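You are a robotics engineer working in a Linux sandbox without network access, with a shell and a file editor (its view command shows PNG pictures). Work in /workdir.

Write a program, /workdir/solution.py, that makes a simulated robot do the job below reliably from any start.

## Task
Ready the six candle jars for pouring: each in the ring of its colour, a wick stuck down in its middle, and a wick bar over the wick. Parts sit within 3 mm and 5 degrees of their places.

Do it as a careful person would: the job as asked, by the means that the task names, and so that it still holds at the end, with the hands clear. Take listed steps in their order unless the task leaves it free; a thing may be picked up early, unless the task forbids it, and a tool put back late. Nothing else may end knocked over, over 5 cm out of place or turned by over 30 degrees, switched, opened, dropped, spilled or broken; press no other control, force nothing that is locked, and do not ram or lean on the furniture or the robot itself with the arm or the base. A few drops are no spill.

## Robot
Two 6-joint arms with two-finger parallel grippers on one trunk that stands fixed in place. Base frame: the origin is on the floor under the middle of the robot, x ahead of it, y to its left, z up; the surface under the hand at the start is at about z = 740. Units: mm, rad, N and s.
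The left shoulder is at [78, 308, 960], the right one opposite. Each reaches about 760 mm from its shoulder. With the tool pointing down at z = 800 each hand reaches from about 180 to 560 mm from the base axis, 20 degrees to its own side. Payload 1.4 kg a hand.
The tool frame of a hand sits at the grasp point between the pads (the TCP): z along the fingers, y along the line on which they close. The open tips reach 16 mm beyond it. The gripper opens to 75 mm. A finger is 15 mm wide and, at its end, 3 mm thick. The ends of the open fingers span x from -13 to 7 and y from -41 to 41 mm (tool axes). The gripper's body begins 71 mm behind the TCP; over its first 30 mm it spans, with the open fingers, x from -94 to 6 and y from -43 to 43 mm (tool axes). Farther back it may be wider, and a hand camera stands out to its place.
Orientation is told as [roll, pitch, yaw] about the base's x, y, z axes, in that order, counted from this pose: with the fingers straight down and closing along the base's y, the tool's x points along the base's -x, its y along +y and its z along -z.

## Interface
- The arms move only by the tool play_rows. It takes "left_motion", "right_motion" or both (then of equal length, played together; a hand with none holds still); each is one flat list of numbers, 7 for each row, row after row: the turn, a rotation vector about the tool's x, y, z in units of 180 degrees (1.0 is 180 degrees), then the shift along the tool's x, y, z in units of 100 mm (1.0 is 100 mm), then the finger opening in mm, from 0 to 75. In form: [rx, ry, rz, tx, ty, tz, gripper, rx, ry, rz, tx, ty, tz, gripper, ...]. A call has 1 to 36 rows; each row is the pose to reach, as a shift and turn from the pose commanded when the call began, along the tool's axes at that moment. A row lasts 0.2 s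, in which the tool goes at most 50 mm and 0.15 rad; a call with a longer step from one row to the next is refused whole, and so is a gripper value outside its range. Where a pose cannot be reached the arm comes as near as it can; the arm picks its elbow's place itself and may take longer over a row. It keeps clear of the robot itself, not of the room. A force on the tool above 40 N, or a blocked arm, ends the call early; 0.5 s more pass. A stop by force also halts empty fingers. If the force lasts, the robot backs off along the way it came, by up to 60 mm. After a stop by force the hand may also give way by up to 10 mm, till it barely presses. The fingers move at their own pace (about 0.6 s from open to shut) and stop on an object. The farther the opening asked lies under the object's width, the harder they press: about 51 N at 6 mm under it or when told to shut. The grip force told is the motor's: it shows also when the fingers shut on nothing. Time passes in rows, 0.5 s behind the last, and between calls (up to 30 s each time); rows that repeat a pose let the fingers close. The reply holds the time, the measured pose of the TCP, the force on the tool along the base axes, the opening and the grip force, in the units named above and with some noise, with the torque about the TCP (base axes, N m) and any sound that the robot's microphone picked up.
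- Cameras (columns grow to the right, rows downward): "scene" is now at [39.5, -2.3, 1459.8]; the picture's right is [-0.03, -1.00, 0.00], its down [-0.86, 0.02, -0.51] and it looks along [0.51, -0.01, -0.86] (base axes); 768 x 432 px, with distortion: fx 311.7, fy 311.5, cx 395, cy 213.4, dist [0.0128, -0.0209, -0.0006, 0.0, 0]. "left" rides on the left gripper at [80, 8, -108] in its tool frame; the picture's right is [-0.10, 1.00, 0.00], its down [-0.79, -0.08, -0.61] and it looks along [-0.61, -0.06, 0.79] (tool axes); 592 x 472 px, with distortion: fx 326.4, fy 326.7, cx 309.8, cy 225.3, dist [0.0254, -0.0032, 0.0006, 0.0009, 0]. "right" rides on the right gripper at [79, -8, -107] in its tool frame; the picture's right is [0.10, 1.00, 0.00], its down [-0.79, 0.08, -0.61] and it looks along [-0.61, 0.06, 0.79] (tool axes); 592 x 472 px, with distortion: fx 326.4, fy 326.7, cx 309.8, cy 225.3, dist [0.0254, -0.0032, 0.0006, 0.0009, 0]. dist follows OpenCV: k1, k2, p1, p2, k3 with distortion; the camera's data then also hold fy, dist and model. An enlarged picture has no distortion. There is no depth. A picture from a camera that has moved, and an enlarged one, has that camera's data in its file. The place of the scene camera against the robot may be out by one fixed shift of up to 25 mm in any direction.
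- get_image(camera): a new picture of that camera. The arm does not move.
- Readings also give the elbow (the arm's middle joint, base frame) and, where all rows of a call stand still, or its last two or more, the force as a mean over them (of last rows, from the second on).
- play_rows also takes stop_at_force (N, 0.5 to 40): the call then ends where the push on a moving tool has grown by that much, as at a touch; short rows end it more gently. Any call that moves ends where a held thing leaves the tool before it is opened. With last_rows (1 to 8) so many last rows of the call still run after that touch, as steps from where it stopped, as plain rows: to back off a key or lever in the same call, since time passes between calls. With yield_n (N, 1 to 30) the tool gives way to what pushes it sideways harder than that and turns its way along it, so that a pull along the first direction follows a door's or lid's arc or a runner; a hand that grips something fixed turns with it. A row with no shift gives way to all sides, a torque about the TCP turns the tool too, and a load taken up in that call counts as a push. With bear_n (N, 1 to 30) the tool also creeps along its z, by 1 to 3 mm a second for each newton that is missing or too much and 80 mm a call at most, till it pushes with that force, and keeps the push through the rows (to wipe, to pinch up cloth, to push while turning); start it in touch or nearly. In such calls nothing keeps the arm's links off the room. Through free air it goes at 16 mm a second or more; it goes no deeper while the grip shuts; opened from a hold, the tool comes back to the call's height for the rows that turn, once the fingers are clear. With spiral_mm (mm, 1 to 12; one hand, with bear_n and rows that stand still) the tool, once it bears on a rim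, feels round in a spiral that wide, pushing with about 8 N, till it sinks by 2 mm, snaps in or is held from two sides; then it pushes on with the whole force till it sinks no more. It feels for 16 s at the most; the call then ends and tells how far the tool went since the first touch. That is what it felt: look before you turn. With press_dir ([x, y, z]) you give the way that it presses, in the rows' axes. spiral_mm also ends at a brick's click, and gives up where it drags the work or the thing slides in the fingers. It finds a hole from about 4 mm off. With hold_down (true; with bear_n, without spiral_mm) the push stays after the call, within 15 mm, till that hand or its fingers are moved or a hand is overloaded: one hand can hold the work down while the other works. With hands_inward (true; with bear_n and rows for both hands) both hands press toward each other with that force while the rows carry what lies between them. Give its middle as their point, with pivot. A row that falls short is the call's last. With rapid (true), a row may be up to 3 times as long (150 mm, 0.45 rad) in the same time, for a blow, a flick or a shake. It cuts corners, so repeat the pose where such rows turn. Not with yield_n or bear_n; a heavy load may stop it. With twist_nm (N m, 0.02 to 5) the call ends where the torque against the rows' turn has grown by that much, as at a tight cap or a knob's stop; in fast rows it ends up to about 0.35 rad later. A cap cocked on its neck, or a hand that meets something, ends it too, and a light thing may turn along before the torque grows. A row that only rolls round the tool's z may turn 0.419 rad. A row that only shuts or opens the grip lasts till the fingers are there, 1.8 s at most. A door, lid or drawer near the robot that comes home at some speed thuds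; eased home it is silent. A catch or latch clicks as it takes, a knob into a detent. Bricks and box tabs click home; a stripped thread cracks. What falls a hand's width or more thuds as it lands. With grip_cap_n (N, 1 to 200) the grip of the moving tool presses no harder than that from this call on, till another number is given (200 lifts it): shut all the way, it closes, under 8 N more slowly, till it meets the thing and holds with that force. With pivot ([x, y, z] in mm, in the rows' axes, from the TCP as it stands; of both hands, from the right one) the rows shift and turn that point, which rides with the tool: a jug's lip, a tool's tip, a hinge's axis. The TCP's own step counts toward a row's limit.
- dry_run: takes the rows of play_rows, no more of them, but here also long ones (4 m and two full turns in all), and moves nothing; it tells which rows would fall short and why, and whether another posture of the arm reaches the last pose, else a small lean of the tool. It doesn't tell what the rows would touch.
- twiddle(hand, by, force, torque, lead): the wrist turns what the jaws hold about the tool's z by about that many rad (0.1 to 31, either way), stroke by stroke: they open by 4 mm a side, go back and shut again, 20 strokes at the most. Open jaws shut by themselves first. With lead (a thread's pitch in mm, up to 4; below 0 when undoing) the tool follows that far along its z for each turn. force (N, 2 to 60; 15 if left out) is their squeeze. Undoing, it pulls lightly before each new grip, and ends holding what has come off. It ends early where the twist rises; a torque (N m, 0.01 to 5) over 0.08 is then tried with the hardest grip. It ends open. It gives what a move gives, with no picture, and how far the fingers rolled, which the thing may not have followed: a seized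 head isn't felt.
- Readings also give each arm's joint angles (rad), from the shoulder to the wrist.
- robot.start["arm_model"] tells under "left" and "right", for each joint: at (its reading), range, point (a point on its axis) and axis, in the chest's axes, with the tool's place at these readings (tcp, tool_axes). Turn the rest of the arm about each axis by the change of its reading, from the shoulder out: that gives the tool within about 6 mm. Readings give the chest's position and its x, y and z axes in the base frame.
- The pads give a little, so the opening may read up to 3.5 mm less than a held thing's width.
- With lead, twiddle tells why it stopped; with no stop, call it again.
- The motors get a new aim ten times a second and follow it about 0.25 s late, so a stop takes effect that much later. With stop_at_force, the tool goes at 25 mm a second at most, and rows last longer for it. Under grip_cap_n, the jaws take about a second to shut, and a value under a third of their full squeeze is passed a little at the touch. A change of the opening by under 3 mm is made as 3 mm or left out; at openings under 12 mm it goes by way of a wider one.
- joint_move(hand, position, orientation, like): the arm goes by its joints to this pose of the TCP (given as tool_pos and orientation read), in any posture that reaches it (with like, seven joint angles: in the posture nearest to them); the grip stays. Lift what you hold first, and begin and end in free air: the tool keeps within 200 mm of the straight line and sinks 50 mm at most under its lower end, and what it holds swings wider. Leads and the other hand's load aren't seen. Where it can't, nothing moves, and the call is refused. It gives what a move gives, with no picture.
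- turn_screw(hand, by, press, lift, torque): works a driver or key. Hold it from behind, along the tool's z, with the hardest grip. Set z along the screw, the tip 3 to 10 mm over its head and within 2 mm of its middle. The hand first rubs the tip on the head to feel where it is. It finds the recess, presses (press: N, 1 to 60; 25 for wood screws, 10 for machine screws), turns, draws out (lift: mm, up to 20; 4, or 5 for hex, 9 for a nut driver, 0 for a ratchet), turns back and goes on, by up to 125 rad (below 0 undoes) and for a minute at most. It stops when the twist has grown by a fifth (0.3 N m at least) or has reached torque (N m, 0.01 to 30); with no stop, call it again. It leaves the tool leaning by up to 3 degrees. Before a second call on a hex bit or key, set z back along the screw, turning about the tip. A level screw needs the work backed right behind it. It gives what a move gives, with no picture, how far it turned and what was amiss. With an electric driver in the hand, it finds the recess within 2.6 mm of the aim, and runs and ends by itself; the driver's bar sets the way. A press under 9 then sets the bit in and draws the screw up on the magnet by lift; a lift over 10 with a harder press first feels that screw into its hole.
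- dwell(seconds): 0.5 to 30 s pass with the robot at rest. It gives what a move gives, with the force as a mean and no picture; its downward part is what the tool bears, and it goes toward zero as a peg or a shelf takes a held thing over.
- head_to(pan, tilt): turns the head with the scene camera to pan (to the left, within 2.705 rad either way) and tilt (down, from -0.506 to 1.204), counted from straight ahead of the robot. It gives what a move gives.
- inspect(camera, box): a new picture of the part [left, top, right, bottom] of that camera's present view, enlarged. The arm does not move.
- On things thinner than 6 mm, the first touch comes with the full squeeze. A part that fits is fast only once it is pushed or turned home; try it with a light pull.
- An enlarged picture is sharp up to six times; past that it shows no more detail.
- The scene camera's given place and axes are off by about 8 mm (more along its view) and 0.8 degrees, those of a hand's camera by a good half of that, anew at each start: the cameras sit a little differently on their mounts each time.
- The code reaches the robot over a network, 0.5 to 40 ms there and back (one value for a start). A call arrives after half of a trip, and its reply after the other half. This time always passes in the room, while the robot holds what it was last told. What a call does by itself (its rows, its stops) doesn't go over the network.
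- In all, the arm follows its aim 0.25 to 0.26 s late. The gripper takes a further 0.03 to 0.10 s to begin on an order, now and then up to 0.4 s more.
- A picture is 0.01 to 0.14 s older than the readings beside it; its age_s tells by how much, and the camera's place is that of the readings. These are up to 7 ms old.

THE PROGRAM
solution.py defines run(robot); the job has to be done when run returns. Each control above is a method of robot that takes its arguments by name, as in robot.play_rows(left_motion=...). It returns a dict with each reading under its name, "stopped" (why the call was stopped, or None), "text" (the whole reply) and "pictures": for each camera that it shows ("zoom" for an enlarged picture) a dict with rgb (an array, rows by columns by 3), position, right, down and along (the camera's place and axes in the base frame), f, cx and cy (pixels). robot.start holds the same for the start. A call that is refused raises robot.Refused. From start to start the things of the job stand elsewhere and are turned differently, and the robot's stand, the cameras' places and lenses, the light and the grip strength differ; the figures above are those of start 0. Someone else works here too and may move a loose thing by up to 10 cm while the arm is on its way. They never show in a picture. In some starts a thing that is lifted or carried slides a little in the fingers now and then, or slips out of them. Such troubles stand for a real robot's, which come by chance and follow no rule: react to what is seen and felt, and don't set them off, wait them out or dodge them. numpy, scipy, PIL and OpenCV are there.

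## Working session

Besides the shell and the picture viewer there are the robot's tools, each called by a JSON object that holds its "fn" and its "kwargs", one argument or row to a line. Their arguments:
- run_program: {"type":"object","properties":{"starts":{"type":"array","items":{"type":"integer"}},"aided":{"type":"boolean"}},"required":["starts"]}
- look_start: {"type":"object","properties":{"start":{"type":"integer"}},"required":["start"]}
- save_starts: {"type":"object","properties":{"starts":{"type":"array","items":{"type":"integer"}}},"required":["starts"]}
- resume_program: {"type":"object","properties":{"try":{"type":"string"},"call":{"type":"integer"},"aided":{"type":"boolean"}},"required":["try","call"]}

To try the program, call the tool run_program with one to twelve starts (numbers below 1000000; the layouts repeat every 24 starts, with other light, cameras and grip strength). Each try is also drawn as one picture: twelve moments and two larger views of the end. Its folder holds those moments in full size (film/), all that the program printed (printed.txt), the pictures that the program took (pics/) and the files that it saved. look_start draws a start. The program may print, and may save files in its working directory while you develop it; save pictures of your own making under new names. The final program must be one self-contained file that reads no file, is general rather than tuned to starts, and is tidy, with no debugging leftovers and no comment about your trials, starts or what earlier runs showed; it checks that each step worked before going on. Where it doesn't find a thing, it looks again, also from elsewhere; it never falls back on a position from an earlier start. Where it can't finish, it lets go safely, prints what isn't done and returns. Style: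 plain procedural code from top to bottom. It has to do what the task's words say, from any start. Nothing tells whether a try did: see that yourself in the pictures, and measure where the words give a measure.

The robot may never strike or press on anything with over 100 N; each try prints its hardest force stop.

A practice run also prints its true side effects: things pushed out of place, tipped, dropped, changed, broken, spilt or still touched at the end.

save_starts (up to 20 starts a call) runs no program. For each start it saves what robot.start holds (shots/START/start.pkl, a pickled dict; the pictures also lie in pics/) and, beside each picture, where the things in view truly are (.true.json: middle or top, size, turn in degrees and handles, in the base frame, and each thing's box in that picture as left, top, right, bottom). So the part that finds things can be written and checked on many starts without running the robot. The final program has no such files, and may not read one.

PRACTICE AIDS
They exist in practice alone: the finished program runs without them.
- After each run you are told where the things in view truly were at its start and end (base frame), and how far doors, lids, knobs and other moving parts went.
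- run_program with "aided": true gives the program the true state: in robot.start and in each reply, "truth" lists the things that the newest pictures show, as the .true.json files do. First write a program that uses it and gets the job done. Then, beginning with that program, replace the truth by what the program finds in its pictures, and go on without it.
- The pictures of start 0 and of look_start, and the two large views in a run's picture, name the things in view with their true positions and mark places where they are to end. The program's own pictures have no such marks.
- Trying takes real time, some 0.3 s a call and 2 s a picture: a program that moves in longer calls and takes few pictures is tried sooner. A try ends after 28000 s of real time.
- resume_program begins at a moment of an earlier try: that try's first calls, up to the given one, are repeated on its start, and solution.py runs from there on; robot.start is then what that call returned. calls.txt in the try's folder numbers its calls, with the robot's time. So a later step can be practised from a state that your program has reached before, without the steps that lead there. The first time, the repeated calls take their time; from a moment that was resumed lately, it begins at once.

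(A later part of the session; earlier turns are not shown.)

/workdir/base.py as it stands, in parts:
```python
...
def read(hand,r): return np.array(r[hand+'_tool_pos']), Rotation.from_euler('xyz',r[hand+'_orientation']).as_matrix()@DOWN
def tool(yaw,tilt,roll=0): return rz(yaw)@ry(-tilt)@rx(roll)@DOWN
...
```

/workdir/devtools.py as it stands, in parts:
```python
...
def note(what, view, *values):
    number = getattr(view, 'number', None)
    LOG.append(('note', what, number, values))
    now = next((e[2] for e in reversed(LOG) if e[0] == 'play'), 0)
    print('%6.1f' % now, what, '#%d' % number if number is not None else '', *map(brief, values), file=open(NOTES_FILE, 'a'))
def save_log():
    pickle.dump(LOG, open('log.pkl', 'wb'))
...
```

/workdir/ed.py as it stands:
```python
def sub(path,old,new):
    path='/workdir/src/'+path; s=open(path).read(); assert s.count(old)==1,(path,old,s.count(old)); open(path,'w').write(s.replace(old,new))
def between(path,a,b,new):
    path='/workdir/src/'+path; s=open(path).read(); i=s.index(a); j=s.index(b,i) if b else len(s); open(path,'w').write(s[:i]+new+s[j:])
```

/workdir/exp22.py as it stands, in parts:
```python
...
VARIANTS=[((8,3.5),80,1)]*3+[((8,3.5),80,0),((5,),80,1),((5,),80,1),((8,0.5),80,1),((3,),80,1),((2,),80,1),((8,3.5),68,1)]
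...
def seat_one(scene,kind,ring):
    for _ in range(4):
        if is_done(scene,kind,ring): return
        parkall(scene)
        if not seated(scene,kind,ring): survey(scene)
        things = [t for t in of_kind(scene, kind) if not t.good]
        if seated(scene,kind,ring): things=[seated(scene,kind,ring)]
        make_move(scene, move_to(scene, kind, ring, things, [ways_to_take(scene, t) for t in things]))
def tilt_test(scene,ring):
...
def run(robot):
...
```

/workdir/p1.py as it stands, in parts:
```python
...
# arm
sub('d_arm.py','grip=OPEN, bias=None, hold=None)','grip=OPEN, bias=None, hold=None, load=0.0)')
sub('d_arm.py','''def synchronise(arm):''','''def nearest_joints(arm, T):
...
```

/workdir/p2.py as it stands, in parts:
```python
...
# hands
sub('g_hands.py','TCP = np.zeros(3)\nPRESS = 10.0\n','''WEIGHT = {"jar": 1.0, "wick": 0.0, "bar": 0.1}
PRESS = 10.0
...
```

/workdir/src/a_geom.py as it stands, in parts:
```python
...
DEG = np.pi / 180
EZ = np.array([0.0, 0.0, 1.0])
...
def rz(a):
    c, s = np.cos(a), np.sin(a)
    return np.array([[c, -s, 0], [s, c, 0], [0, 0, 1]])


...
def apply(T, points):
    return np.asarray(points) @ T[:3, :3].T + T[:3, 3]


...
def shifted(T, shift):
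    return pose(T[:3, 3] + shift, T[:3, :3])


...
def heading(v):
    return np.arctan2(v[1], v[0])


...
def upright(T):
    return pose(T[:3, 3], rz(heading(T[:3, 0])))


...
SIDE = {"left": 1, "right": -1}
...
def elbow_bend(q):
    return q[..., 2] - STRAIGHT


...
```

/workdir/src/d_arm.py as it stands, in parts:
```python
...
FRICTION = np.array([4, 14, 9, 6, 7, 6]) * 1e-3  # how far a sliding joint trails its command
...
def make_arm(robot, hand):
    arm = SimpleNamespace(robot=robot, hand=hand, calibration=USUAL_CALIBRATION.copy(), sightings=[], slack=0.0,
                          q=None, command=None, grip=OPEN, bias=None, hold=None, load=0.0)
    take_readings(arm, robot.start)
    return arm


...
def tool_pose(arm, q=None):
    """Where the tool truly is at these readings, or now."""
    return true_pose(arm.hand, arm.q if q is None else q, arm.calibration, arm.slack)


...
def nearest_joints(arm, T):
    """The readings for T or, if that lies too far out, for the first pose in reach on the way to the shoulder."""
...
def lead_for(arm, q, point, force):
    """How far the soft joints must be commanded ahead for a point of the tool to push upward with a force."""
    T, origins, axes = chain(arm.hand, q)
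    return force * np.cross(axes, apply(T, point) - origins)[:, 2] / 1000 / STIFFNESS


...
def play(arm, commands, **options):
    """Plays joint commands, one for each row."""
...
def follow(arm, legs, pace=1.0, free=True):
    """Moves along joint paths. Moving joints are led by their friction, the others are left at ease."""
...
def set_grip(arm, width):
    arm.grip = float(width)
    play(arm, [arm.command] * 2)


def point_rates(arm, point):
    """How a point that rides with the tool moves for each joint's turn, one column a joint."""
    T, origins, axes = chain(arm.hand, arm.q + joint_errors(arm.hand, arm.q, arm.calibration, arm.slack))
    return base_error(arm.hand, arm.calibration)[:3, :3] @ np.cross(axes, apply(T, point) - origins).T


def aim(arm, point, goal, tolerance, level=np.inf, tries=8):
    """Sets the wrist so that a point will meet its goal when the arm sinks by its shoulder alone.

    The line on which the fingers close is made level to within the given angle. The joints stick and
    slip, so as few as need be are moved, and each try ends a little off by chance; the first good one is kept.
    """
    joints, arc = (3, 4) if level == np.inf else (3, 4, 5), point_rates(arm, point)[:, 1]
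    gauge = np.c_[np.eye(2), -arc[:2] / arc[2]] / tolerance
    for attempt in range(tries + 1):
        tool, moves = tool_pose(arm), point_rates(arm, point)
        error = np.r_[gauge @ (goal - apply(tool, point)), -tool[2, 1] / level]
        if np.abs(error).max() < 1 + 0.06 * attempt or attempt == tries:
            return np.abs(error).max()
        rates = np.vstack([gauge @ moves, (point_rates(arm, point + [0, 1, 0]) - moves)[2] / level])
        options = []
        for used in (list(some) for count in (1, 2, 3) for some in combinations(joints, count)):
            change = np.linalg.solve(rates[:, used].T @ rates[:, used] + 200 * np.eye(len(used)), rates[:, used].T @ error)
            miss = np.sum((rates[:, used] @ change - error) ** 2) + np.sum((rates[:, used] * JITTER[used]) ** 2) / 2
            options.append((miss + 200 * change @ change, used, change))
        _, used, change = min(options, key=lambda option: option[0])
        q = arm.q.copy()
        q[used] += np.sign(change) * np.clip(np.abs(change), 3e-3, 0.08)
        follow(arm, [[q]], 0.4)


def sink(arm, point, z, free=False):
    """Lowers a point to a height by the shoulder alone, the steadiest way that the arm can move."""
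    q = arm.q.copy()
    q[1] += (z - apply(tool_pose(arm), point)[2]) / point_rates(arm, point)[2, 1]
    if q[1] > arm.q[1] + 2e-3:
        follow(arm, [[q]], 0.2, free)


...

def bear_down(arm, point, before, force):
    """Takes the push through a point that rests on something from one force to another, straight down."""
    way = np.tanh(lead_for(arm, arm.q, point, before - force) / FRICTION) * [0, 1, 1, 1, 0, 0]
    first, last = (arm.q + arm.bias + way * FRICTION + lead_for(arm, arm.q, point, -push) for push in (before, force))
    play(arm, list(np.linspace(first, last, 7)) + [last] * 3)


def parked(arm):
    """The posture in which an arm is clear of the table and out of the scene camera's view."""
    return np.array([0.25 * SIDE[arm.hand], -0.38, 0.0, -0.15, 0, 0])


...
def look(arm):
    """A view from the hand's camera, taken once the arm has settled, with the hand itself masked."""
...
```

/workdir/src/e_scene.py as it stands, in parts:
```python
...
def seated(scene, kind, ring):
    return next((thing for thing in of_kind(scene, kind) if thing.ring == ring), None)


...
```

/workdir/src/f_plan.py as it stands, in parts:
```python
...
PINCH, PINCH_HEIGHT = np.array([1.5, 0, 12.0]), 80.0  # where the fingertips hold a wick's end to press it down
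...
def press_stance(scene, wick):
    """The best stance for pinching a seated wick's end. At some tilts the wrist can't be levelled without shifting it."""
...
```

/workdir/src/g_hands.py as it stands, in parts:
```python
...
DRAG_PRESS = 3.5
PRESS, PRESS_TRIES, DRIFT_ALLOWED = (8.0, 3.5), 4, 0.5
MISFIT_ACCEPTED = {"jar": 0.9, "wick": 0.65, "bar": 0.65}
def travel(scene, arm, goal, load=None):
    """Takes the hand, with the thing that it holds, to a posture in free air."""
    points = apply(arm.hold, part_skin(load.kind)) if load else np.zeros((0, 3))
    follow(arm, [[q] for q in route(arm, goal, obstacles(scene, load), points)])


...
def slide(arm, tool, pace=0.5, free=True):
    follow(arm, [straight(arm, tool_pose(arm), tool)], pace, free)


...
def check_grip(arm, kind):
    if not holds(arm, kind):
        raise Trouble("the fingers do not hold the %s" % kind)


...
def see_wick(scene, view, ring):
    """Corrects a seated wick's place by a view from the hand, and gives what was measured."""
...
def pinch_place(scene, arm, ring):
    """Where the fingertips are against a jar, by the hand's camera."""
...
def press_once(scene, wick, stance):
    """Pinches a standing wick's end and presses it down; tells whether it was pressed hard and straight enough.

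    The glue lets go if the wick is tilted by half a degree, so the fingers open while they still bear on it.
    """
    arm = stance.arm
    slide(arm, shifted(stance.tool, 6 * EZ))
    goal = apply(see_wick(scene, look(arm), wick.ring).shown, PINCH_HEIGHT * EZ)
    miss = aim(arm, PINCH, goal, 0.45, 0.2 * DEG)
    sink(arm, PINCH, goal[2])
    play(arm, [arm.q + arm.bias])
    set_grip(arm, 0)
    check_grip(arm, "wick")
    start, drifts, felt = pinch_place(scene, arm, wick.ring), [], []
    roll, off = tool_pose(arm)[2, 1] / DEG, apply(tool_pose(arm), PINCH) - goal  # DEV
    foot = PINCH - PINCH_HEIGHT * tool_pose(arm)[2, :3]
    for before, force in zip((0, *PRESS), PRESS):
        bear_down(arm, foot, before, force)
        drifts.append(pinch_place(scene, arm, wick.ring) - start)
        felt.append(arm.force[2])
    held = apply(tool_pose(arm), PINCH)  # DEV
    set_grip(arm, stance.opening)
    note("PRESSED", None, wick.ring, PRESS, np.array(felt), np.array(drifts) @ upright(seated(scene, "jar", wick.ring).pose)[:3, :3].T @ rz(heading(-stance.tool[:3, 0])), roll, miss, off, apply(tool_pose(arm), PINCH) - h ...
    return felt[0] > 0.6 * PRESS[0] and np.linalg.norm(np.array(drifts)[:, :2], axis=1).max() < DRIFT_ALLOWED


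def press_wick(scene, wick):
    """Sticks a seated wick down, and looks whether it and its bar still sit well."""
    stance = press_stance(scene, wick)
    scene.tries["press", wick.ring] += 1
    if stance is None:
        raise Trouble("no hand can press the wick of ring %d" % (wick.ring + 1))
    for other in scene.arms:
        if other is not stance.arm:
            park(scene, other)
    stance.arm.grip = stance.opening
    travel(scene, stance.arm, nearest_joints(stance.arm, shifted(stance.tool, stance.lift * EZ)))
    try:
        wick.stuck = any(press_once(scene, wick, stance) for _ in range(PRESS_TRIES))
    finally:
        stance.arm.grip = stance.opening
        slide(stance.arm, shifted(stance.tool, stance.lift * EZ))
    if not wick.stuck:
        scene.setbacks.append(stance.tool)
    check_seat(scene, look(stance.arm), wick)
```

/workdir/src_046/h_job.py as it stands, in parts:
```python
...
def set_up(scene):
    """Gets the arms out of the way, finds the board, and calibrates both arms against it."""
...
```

```bash
cd /workdir && cat src/c_vision.py && cat exp22.py && cat devrun.py devtools.py && cat build.py
```

```text
# ---------------------------------------------------------------- pictures and edge fitting

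def make_view(picture):
    """A picture with its camera, and its edges as double-angle vectors of at most unit length."""
    axes = Rotation.from_matrix(np.array([picture[k] for k in ("right", "down", "along")], float).T).as_matrix()
    rgb = cv2.GaussianBlur(np.asarray(picture["rgb"], np.float32), (0, 0), 0.7)
    gx, gy = (cv2.Scharr(rgb, -1, dx, 1 - dx) / 32 for dx in (1, 0))
    edges = np.dstack([(gx * gx - gy * gy).sum(2), 2 * (gx * gy).sum(2)])
    power = np.hypot(edges[..., 0], edges[..., 1])
    noise = 6 * np.median(power) + 4
    edges /= (cv2.dilate(power, np.ones((3, 3))) + noise)[..., None]
    return SimpleNamespace(
        given=pose(picture["position"], axes), camera=pose(picture["position"], axes), rgb=rgb, edges=edges,
        noise=np.sqrt(noise), masked=np.zeros(power.shape, np.uint8), dist=picture.get("dist"),
        focal=np.array([picture["f"], picture.get("fy") or picture["f"]]), middle=np.array([picture["cx"], picture["cy"]]))


def project(view, points):
    v = (points - view.camera[:3, 3]) @ view.camera[:3, :3]
    n = v[..., :2] / np.maximum(v[..., 2:], 5.0)
    if view.dist is not None:
        k1, k2, p1, p2 = view.dist[:4]
        x, y = np.clip(n[..., 0], -1.5, 1.5), np.clip(n[..., 1], -1.5, 1.5)
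        r2 = x * x + y * y
        n = n * (1 + k1 * r2 + k2 * r2 * r2)[..., None] + np.stack(
            [2 * p1 * x * y + p2 * (r2 + 2 * x * x), p1 * (r2 + 2 * y * y) + 2 * p2 * x * y], -1)
    return n * view.focal + view.middle


def sample(image, pixels):
    """The image at an array of pixel positions; zero outside it."""
    grid = np.asarray(pixels, np.float32)
    values = cv2.remap(image, grid.reshape(-1, grid.shape[-2], 2), None, cv2.INTER_LINEAR)
    return values.reshape(grid.shape[:-1] + image.shape[2:])


def cover(view, pieces, margin=3):
    """Mask of the picture's pixels that these convex pieces cover."""
    mask = np.zeros(view.masked.shape, np.uint8)
    for corners in pieces:
        if ((corners - view.camera[:3, 3]) @ view.camera[:3, 2]).min() > 10:
            hull = cv2.convexHull(np.clip(project(view, corners), -4000, 4000).astype(np.int32))
            cv2.fillConvexPoly(mask, hull, 1)
    return cv2.dilate(mask, np.ones((2 * margin + 1,) * 2, np.uint8))


def visible_outline(view, kind, T, hidden):
    """The outline in the shape's own axes, without what is off the picture or hidden."""
    points, tangents = outline(kind, apply(inv(T), view.camera[:3, 3]))
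    if len(points) == 0:
        return points, tangents
    free = cv2.copyMakeBorder(1 - hidden[4:-4, 4:-4], 4, 4, 4, 4, cv2.BORDER_CONSTANT).astype(np.float32)
    seen = sample(free, project(view, apply(T, points))) > 0.5
    return points[seen], tangents[seen]


def image_outline(view, points, tangents):
    """Pixels and unit normals of an outline."""
    pixels = project(view, points)
    along = unit(project(view, points + 0.3 * tangents) - pixels)
    return pixels, along[..., ::-1] * [1, -1]


def shift_rates(view, points, normals, T, spread):
    """How many pixels each edge point moves across its edge for each column of spread."""
    pixels = project(view, points)
    moves = spread[:3].T[:, None] + np.cross(spread[3:].T[:, None], points - T[:3, 3])
    return (((project(view, points + 1e-3 * moves) - pixels) * normals).sum(-1) * 1e3).T


def search(view, kind, T, spread, hidden):
    """Coarse to fine, the w for which the outline at nudged(T, spread @ w) lies best on edges."""
    rng, size = np.random.default_rng(0), spread.shape[1]
    local, local_tangents = visible_outline(view, kind, T, np.zeros_like(hidden))
    if len(local) < 12:
        return np.zeros(size)
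    keep = rng.permutation(len(local))[:140]
    arms, tangents = local[keep] @ T[:3, :3].T, local_tangents[keep] @ T[:3, :3].T
    rates = shift_rates(view, arms + T[:3, 3], image_outline(view, arms + T[:3, 3], tangents)[1], T, spread)
    metric = rates.T @ rates / len(rates)
    reach = np.sqrt(np.clip(np.linalg.eigvalsh(metric), 0, None))
    blur = 1.0
    while np.prod(np.maximum(1, 2.5 * reach / blur)) > 1500:
        blur *= 1.3
    edges = view.edges * (1 - hidden[..., None])
    w = np.vstack([np.zeros(size), rng.uniform(-2.2, 2.2, (1500, size))])
    while True:
        steps = w @ spread.T
        turns = Rotation.from_rotvec(steps[:, 3:]).as_matrix().transpose(0, 2, 1)
        pixels, n = image_outline(view, arms @ turns + (T[:3, 3] + steps[:, :3])[:, None], tangents @ turns)
        found = sample(cv2.GaussianBlur(edges, (0, 0), blur) * max(1.0, blur / 1.2), pixels)
        score = (found[..., 0] * (n[..., 0] ** 2 - n[..., 1] ** 2) + found[..., 1] * 2 * n[..., 0] * n[..., 1]).mean(1)
        w = w[np.argsort(0.004 * (w * w).sum(1) - score)[:25]]
        if blur < 0.8:
            return w[0]
        jitter = np.linalg.cholesky(np.linalg.inv(4 * np.eye(size) + metric / blur ** 2))
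        w = np.vstack([w, np.repeat(w, 24, axis=0) + rng.normal(0, 0.8, (600, size)) @ jitter.T])
        blur *= 0.65


def edge_offsets(view, pixels, normals, reach):
    """How far along each normal the nearest clear edge lies, in pixels; NaN where there is none."""
    s = np.arange(-reach - 1, reach + 1.01, 0.25)
    line = pixels[:, None] + normals[:, None] * s[:, None]
    colours = sample(view.rgb, line)
    slope = np.linalg.norm(colours[:, 4:] - colours[:, :-4], axis=2)
    s, found = s[2:-2], sample(view.edges, line)[:, 2:-2]
    double = np.c_[normals[:, 0] ** 2 - normals[:, 1] ** 2, 2 * normals[:, 0] * normals[:, 1]]
    aligned = (found * double[:, None]).sum(2) > 0.3
    peak = aligned[:, 2:-2] & (slope[:, 2:-2] >= np.max([slope[:, k:k + len(s) - 4] for k in range(5)], axis=0))
    merit = np.where(peak, np.sqrt(slope[:, 2:-2]) / (1 + (s[2:-2] / reach) ** 2), 0)
    best, rows = merit.argmax(1) + 2, np.arange(len(pixels))
    weight = np.clip(slope - 0.7 * slope[rows, best][:, None], 0, None) * (np.abs(s - s[best][:, None]) < 1.1) + 1e-9
    return np.where(merit.max(1) > 0, (weight * s).sum(1) / weight.sum(1), np.nan)


def fit(view, kind, T, spread, hidden=None):
    """Fits a shape to the picture's edges, near T.

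    The columns of spread are the steps by which it may be off. The result has the pose, the number
    of edge points in view, the share of them that lie on an edge, and the fit's information matrix.
    """
    hidden = view.masked if hidden is None else view.masked | hidden
    w = search(view, kind, T, spread, hidden)
    near = np.clip(0.65 * view.focal[0] / np.linalg.norm((T - view.camera)[:3, 3]), 1.0, 1.6)
    for reach in (3.0, 2.0, 1.5, 1.5, 1.5):
        at = nudged(T, spread @ w)
        local, tangents = visible_outline(view, kind, at, hidden)
        if len(local) < 12:
            return SimpleNamespace(pose=T, count=0, support=0.0, information=np.zeros((6, 6)))
        points = apply(at, local)
        pixels, normals = image_outline(view, points, tangents @ at[:3, :3].T)
        offsets = np.nan_to_num(edge_offsets(view, pixels, normals, reach), nan=99.0)
        weight = (offsets < 9) / (1 + (offsets / (0.4 * reach)) ** 2)
        rates = shift_rates(view, points, normals, at, np.eye(6))
        information = rates.T @ (rates * weight[:, None])
        pull = spread.T @ rates.T @ (weight * offsets) - w
        w = w + np.linalg.solve(spread.T @ information @ spread + np.eye(len(w)), pull)
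    return SimpleNamespace(pose=nudged(T, spread @ w), count=len(local), support=np.mean(np.abs(offsets) < near),
                           information=information)


def leeway(shift, turn=0.0, axes=np.eye(3)):
    """A spread for fit: how far a pose may be off along and about three axes."""
    sizes = np.r_[np.broadcast_to(shift, 3), np.broadcast_to(turn, 3)]
    return (np.kron(np.eye(2), axes) * sizes)[:, sizes > 0]


def scan(view, kind, turns, places):
    """How well a shape's outline lies on the picture's edges, for each of many turns (down) and places (across)."""
    edges, scores = cv2.GaussianBlur(view.edges, (0, 0), 1.2), np.zeros((len(turns), len(places)))
    size = 0.3 * (view.camera[2, 3] - TABLE)
    tiles = np.floor(places[:, 0] / size) * 1000 + np.floor(places[:, 1] / size)
    for tile in np.unique(tiles):
        part = places[tiles == tile]
        for k, R in enumerate(turns):
            T = pose(part.mean(0), R)
            local, tangents = outline(kind, apply(inv(T), view.camera[:3, 3]))
            skip = max(1, len(local) // 50)
            arms = local[::skip] @ R.T
            n = image_outline(view, arms + T[:3, 3], tangents[::skip] @ R.T)[1]
            double = np.c_[n[:, 0] ** 2 - n[:, 1] ** 2, 2 * n[:, 0] * n[:, 1]].ravel() / len(n)
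            found = sample(edges, project(view, part[:, None] + arms))
            scores[k, tiles == tile] = found.reshape(len(part), -1) @ double
    return scores


def grid(low, high, spacing, z):
    x, y = np.meshgrid(np.arange(low[0], high[0], spacing), np.arange(low[1], high[1], spacing))
    return np.c_[x.ravel(), y.ravel(), np.full(x.size, z)]


def peek(scene, near):
    pixels = project(scene.overview, block((45, 45), -20, 100) + near)
    box = [int(v) for v in (*pixels.min(0), *pixels.max(0))]
    tr = scene.robot.inspect(camera="scene", box=box).get("truth") or []
    d = {t['name'][-4:].strip(): t for t in tr if np.linalg.norm(np.array(t['centre'][:2]) - near[:2]) < 45 and t['centre'][2] > 775}
    return np.subtract(d['wick']['centre'], d['jar']['centre'])*[1,1,0] if 'jar' in d and 'wick' in d else None
VARIANTS=[((8,3.5),80,1)]*3+[((8,3.5),80,0),((5,),80,1),((5,),80,1),((8,0.5),80,1),((3,),80,1),((2,),80,1),((8,3.5),68,1)]
def parkall(scene):
    for arm in scene.arms: park(scene, arm)
def seat_one(scene,kind,ring):
    for _ in range(4):
        if is_done(scene,kind,ring): return
        parkall(scene)
        if not seated(scene,kind,ring): survey(scene)
        things = [t for t in of_kind(scene, kind) if not t.good]
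        if seated(scene,kind,ring): things=[seated(scene,kind,ring)]
        make_move(scene, move_to(scene, kind, ring, things, [ways_to_take(scene, t) for t in things]))
def tilt_test(scene,ring):
    parkall(scene); jar, wick = seated(scene, 'jar', ring), seated(scene, 'wick', ring); at = jar.pose[:3, 3].copy(); before=peek(scene,at); old=jar.pose.copy()
    scene.things = [t for t in scene.things if t is not wick]
    for k in range(4):
        scene.tries['jar',ring]=0
        stance = cheapest(all_stances(scene, 'jar', jar.pose, 'place', jar).values()); stance.opening = OPEN; arm = stance.arm
        take(scene, jar, stance); rise(arm, 60)
        if k==0:
            slide(arm, shifted(tool_pose(arm), 60 * EZ + 60 * unit((shoulder(arm.hand) - at) * [1, 1, 0])))
            q = arm.q.copy(); q2 = q.copy(); q2[4] = 1.2 * (1 if q[4] <= 0 else -1)
            follow(arm, [[q2]], 0.6); follow(arm, [[q]], 0.6)
        place(scene, jar, stance, ring, False)
        if jar.good: break
    parkall(scene); after=peek(scene,at); scene.things.append(wick)
    wick.pose=pose(jar.pose[:3,3]+JAR_FLOOR*EZ+after); wick.looks=0
    stuck=np.linalg.norm(after)<5.5; wick.good=bool(np.linalg.norm(after)<2.3)
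    note('RESULT',None,stuck,before,after); return stuck
def run(robot):
    global PRESS,PRESS_TRIES,PINCH_HEIGHT
    cv2.setNumThreads(1); PRESS_TRIES=1
    scene = SimpleNamespace(robot=robot, arms=[make_arm(robot, hand) for hand in SIDE], things=[], cards=[], setbacks=[], misses=[], tries=Counter())
    set_up(scene); rng=np.random.default_rng(int(abs(robot.start["left_tool_pos"][0]) * 10)); ring=[0,1,2,3,5,0,2,4][rng.integers(8)]; out=''
    try:
        seat_one(scene,'jar',ring)
        for k in rng.permutation(len(VARIANTS)):
            PRESS,PINCH_HEIGHT,loose=VARIANTS[k]; scene.setbacks=[]; wick=seated(scene,'wick',ring)
            if wick and loose: wick.good=False
            loose=not (wick and wick.good and wick.stuck)
            scene.tries['wick',ring]=0
            seat_one(scene,'wick',ring); wick=seated(scene,'wick',ring); note('TRIAL',None,ring,PRESS,PINCH_HEIGHT,loose)
            try: press_wick(scene,wick)
            except Trouble as t: note('SETBACK',None,str(t))
            wick.stuck=tilt_test(scene,ring); out+='S' if wick.stuck else 'f'
    except Exception as e:
        import traceback; print(traceback.format_exc()[-300:])
    print(ring,out); save_log()
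plain_run = run
def final_truth(robot, scene):
    found = {}
    for ring in RINGS[[0, 2, 3, 5]]:
        pixels = project(scene.overview, apply(scene.board, block((40, 40), 0, 85) + ring))
        box = [int(v) for v in (*pixels.min(0), *pixels.max(0))]
        for t in robot.inspect(camera="scene", box=box).get("truth") or []:
            found[t["name"], tuple(t["centre"])] = t
    return list(found.values())
def run(robot):
    cv2.setNumThreads(1)
    try:
        plain_run(robot)
    except Exception:
        import traceback; print(traceback.format_exc()[-700:])
    try:
        LOG.append(("start truth", robot.start.get("truth")))
        if robot.start.get("truth"):
            LOG.append(("end truth", final_truth(robot, SCENES[0])))
    finally:
        save_log()
def brief(x):
    if isinstance(x, np.ndarray) and x.shape == (4, 4): return '%s/%.1f/%.1f' % (x[:3, 3].round(1), heading(x[:3, 0]) / DEG, lean(x) / DEG)
    if isinstance(x, (float, np.floating)): return '%.2f' % x
    return str(x)
VIEWS = []
def pack(picture):
    p = dict(picture); p['rgb'] = cv2.imencode('.jpg', np.asarray(p['rgb']), [cv2.IMWRITE_JPEG_QUALITY, 96, cv2.IMWRITE_JPEG_SAMPLING_FACTOR, cv2.IMWRITE_JPEG_SAMPLING_FACTOR_444])[1]
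    return p
def log_view(view, entry):
    view.number = len(VIEWS); VIEWS.append(0); LOG.append(entry)
NOTES_FILE = 'notes.txt'
def note(what, view, *values):
    number = getattr(view, 'number', None)
    LOG.append(('note', what, number, values))
    now = next((e[2] for e in reversed(LOG) if e[0] == 'play'), 0)
    print('%6.1f' % now, what, '#%d' % number if number is not None else '', *map(brief, values), file=open(NOTES_FILE, 'a'))
def save_log():
    pickle.dump(LOG, open('log.pkl', 'wb'))
SCENES = []
import sys,glob,re
src=''.join(open(f).read() for f in sorted(glob.glob('/workdir/src/[a-z]_*.py')))
extra=sys.argv[1] if len(sys.argv)>1 else None
if extra=='final':
    src=''.join(l for l in src.splitlines(True) if not l.rstrip().endswith('# DEV')).rstrip()+'\n'
else:
    src+='\nLOG=[]\nimport pickle,time\nnp.set_printoptions(precision=2,suppress=True,linewidth=190)\n'+open('/workdir/devtools.py').read()+open('/workdir/'+(extra or 'devrun.py')).read()
open('/workdir/solution.py','w').write(src); compile(src,'solution.py','exec'); print(len(src.splitlines()),'lines')
```

```bash
cd /workdir && ls -t exp*.py | head -8 && cat exp20.py | head -80; ls -d runs/* tries/* 2>/dev/null | tail -3; ls | head -50
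```

```text
exp22a.py
exp22.py
exp21.py
exp20.py
exp19.py
exp19h.py
exp18.py
exp17.py
def peek(scene, near):
    pixels = project(scene.overview, block((45, 45), -20, 100) + near)
    box = [int(v) for v in (*pixels.min(0), *pixels.max(0))]
    tr = scene.robot.inspect(camera="scene", box=box).get("truth") or []
    d = {t['name'][-4:].strip(): t for t in tr if np.linalg.norm(np.array(t['centre'][:2]) - near[:2]) < 45 and t['centre'][2] > 775}
    if 'jar' in d and 'wick' in d: return '%s t%d/%d' % (np.subtract(d['wick']['centre'], d['jar']['centre']).astype(int), d['wick']['tilt'], d['jar']['tilt'])
    return str(list(d))
SAID=['']
GRIP_HEIGHT['wick']=80.0
def variant(force, how):
    def press(arm, point, _):
        def snap(w): note('stage',look(arm),w,force,how,arm.force.copy(),arm.command.copy(),arm.q.copy())
        snap('down'); arm.command_before=arm.command
        arm.grip=14.0; play(arm,[arm.q+arm.bias]*2); snap('free')
        set_grip(arm,0); snap('regrip')
        pushing, felt = arm.q + arm.bias, 0.0; z0=apply(tool_pose(arm),TCP); at=lambda:(apply(tool_pose(arm),TCP)-z0).round().astype(int)
        for _ in range(2):
            pushing = pushing + lead_for(arm, arm.q, point, felt - force)
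            play(arm, list(np.linspace(arm.command, pushing, 7)[1:]) + [pushing] * 3)
            felt = max(0.0, arm.force[2])
            if felt > 0.8 * force: break
        snap('loaded'); rest=arm.q+arm.bias
        if how=='A':
            for share in (0.4,0.8):
                play(arm, np.linspace(arm.command, pushing + share * (rest - pushing), 4)[1:]); snap('ease')
        arm.grip=16.0; end=rest
        count=int(np.ceil(np.abs(np.r_[end-arm.command,(end-arm.command)[1:4].sum()]).max()/0.11))
        play(arm,[arm.command]*(how=='A')+list(np.linspace(arm.command,end,count+1)[1:])+[end]); snap('open')
        return True
    return press
def run(robot):
    global press
    cv2.setNumThreads(1)
    scene = SimpleNamespace(robot=robot, arms=[make_arm(robot, hand) for hand in SIDE], things=[], cards=[], setbacks=[], misses=[], tries=Counter())
    set_up(scene); rng=np.random.default_rng(int(abs(robot.start["left_tool_pos"][0]) * 10)); first=rng.integers(3)
    def parkall():
        for arm in scene.arms: park(scene, arm)
    for k,(ring, force) in enumerate(zip((0, 2, 3, 5), rng.permutation([5,8,11,14]))):
      try:
        how='AC'[(first+k)%2]; press=variant(force,how); SAID[0]='?'
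        for kind in ('jar', 'wick'):
            for _ in range(3):
                parkall(); survey(scene)
                if seated(scene, kind, ring): break
                things = [t for t in of_kind(scene, kind) if t.ring is None]
                make_move(scene, move_to(scene, kind, ring, things, [ways_to_take(scene, t) for t in things]))
                if seated(scene, kind, ring): break
        parkall(); jar, wick = seated(scene, 'jar', ring), seated(scene, 'wick', ring); at = jar.pose[:3, 3].copy()
        scene.things = [t for t in scene.things if t is not wick]
        stance = cheapest(all_stances(scene, 'jar', jar.pose, 'place', jar).values()); stance.opening = OPEN; arm = stance.arm
        take(scene, jar, stance); rise(arm, 60)
        slide(arm, shifted(tool_pose(arm), 60 * EZ + 60 * unit((shoulder(arm.hand) - at) * [1, 1, 0])))
        q = arm.q.copy(); q2 = q.copy(); q2[4] = 1.25 * (1 if q[4] <= 0 else -1) * 1.0
        look(arm); follow(arm, [[q2]], 0.5); note('tilted',look(arm),ring); follow(arm, [[q]], 0.5)
        place(scene, jar, stance, ring, False); parkall(); note('result',None,ring)
        jar.good = True; wick.good = True; wick.looks=9; scene.things.append(wick)
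      except Exception as e:
        print(force,how,ring,SAID[0],'ERR',repr(e)[:80])
        for arm in scene.arms:
            if arm.hold is not None: save_log(); return
    save_log()
runs/045_start5
runs/046_start8
runs/047_start3
_resume.py
acc.py
an1.py
an2.py
an3.py
base.py
build.py
dev.py
devrun.py
devtools.py
ed.py
exp1.py
exp10.py
exp11.py
exp12.py
exp13.py
exp14.py
exp15.py
exp16.py
exp16h.py
exp17.py
exp17h.py
exp18.py
exp19.py
exp19h.py
exp2.py
exp20.py
exp21.py
exp22.py
exp22a.py
exp3.py
exp4.py
exp5.py
exp6.py
exp7.py
exp8.py
exp9.py
kin.py
lint.py
mont.py
p1.py
p2.py
p3.py
pics
runs
shots
solution.py
src
src_019
```

```bash
cd /workdir && cat ed.py && python3 - <<'EOF'
from ed import *
between('d_arm.py','def bear_down(','def parked(','''def bear_down(arm, point, force):
    """Pushes straight down through a point that rests on something; the joints are to stay where they are."""
    lead = lead_for(arm, arm.q, point, -force)
    pushing = arm.q + arm.bias + lead + np.tanh(lead / FRICTION) * FRICTION * LEADS
    play(arm, list(np.linspace(arm.command, pushing, 7)[1:]) + [pushing] * 3)


''')
sub('d_arm.py','''    joints, arc = (3, 4) if level == np.inf else (3, 4, 5), point_rates(arm, point)[:, 1]
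''','''    joints, arc, bias = (3, 4) if level == np.inf else (3, 4, 5), point_rates(arm, point)[:, 1], arm.bias.copy()
''')
sub('d_arm.py','''attempt == tries:
            return np.abs(error).max()''','''attempt == tries:
            arm.bias = bias
            return np.abs(error).max()''')
between('g_hands.py','    play(arm, [arm.q + arm.bias])\n','def press_wick(','''    play(arm, [arm.q + arm.bias] * 2)
    start = pinch_place(scene, arm, wick.ring)
    q0 = arm.q.copy()  # DEV
    set_grip(arm, 0)
    check_grip(arm, "wick")
    q1, f0, roll, off = arm.q.copy(), arm.force[2], tool_pose(arm)[2, 1] / DEG, apply(tool_pose(arm), PINCH) - goal  # DEV
    bear_down(arm, PINCH - PINCH_HEIGHT * tool_pose(arm)[2, :3], PRESS)
    drift, felt = pinch_place(scene, arm, wick.ring) - start, arm.force[2]
    held, q2 = apply(tool_pose(arm), PINCH), arm.q.copy()  # DEV
    arm.grip = stance.opening
    play(arm, np.linspace(arm.command, arm.q + arm.bias, EASE + 1)[1:])
    note("PRESSED", None, wick.ring, PRESS, f0, felt, drift @ upright(seated(scene, "jar", wick.ring).pose)[:3, :3].T @ rz(heading(-stance.tool[:3, 0])), roll, miss, off, apply(tool_pose(arm), PINCH) - held, np.arccos(-stance.tool[2, 2]) / DEG, elbow_bend(q0) / DEG, (q1 - q0) * 1e3, (q2 - q1) * 1e3, arm.bias * 1e3)  # DEV
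    return felt > 0.6 * PRESS and np.linalg.norm(drift[:2]) < DRIFT_ALLOWED


''')
sub('g_hands.py','PRESS, PRESS_TRIES, DRIFT_ALLOWED = (8.0, 3.5), 4, 0.5','PRESS, PRESS_TRIES, DRIFT_ALLOWED = 7.0, 4, 0.5\nLEADS, EASE = np.array([0, 1, 1, 1, 0, 0]), 2')
EOF
python3 - <<'EOF'
s=open('/workdir/exp22.py').read()
a=s.index('VARIANTS='); b=s.index('def parkall')
s=s[:a]+'''VARIANTS=[(f,l,e) for f in (5.0,8.0) for l in (0,1) for e in (2,4)]+[(6.5,1,2),(3.0,1,2)]
def wiggle(scene,wick):
    stance=press_stance(scene,wick); arm=stance.arm; arm.grip=stance.opening
    travel(scene, arm, nearest_joints(arm, shifted(stance.tool, stance.lift * EZ)))
    slide(arm, shifted(stance.tool, 6 * EZ))
    goal = apply(see_wick(scene, look(arm), wick.ring).shown, PINCH_HEIGHT * EZ)
    aim(arm, PINCH, goal, 1.0); sink(arm, PINCH, goal[2]); set_grip(arm,0); q=arm.q.copy()
    for turn in (0.022,0.0): follow(arm,[[q+[0,0,0,0,turn,0]]],0.3,False)
    set_grip(arm,stance.opening); slide(arm, shifted(stance.tool, stance.lift * EZ))
'''+s[b:]
a=s.index('def run(robot)')
s=s[:a]+'''def run(robot):
    global PRESS,PRESS_TRIES,LEADS,EASE
    cv2.setNumThreads(1); PRESS_TRIES=1
    scene = SimpleNamespace(robot=robot, arms=[make_arm(robot, hand) for hand in SIDE], things=[], cards=[], setbacks=[], misses=[], tries=Counter())
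    set_up(scene); rng=np.random.default_rng(int(abs(robot.start["left_tool_pos"][0]) * 10)); ring=[0,1,2,3,5,0,2,4][rng.integers(8)]; out=''
    try:
        seat_one(scene,'jar',ring); control=rng.random()<0.5
        for k in list(rng.permutation(len(VARIANTS)))+[None]:
            scene.setbacks=[]; wick=seated(scene,'wick',ring)
            was=bool(wick and wick.good and wick.stuck)
            if k is None and not was: break
            scene.tries['wick',ring]=0
            seat_one(scene,'wick',ring); wick=seated(scene,'wick',ring)
            try:
                if was: wiggle(scene,wick)
                note('TRIAL',None,ring,k is not None and VARIANTS[k],was)
                if k is not None:
                    PRESS,l,EASE=VARIANTS[k]; LEADS=l*np.array([0, 1, 1, 1, 0, 0])
                    press_wick(scene,wick)
            except Trouble as t: note('SETBACK',None,str(t))
            wick.stuck=tilt_test(scene,ring); out+=('|' if k is None else '')+('S' if wick.stuck else 'f'); save_log()
    except Exception as e:
        import traceback; print(traceback.format_exc()[-300:])
    print(ring,out); save_log()
'''
open('/workdir/exp23.py','w').write(s)
EOF
python3 build.py exp23.py; python3 lint.py | grep -v "unused local"; grep -n "SETBACK\|RESULT\|TRIAL" runs/047_start3/notes.txt
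```

```text
def sub(path,old,new):
    path='/workdir/src/'+path; s=open(path).read(); assert s.count(old)==1,(path,old,s.count(old)); open(path,'w').write(s.replace(old,new))
def between(path,a,b,new):
    path='/workdir/src/'+path; s=open(path).read(); i=s.index(a); j=s.index(b,i) if b else len(s); open(path,'w').write(s[:i]+new+s[j:])
2053 lines
unused: ['run']
long lines: [608, 734, 1169, 1793, 1853, 1934, 1935, 1970, 1975, 1992, 2014, 2018, 2033, 2034]
58: 164.8 TRIAL  0 (8, 3.5) 80 True
89: 242.1 RESULT  False [ 0. -1.  0.] [ -8. -11.   0.]
92: 247.4 SETBACK  the wick is not seen at its ring
110: 289.6 TRIAL  0 (8, 3.5) 80 True
141: 369.5 RESULT  False [-1.  2.  0.] [ -9. -11.   0.]
```

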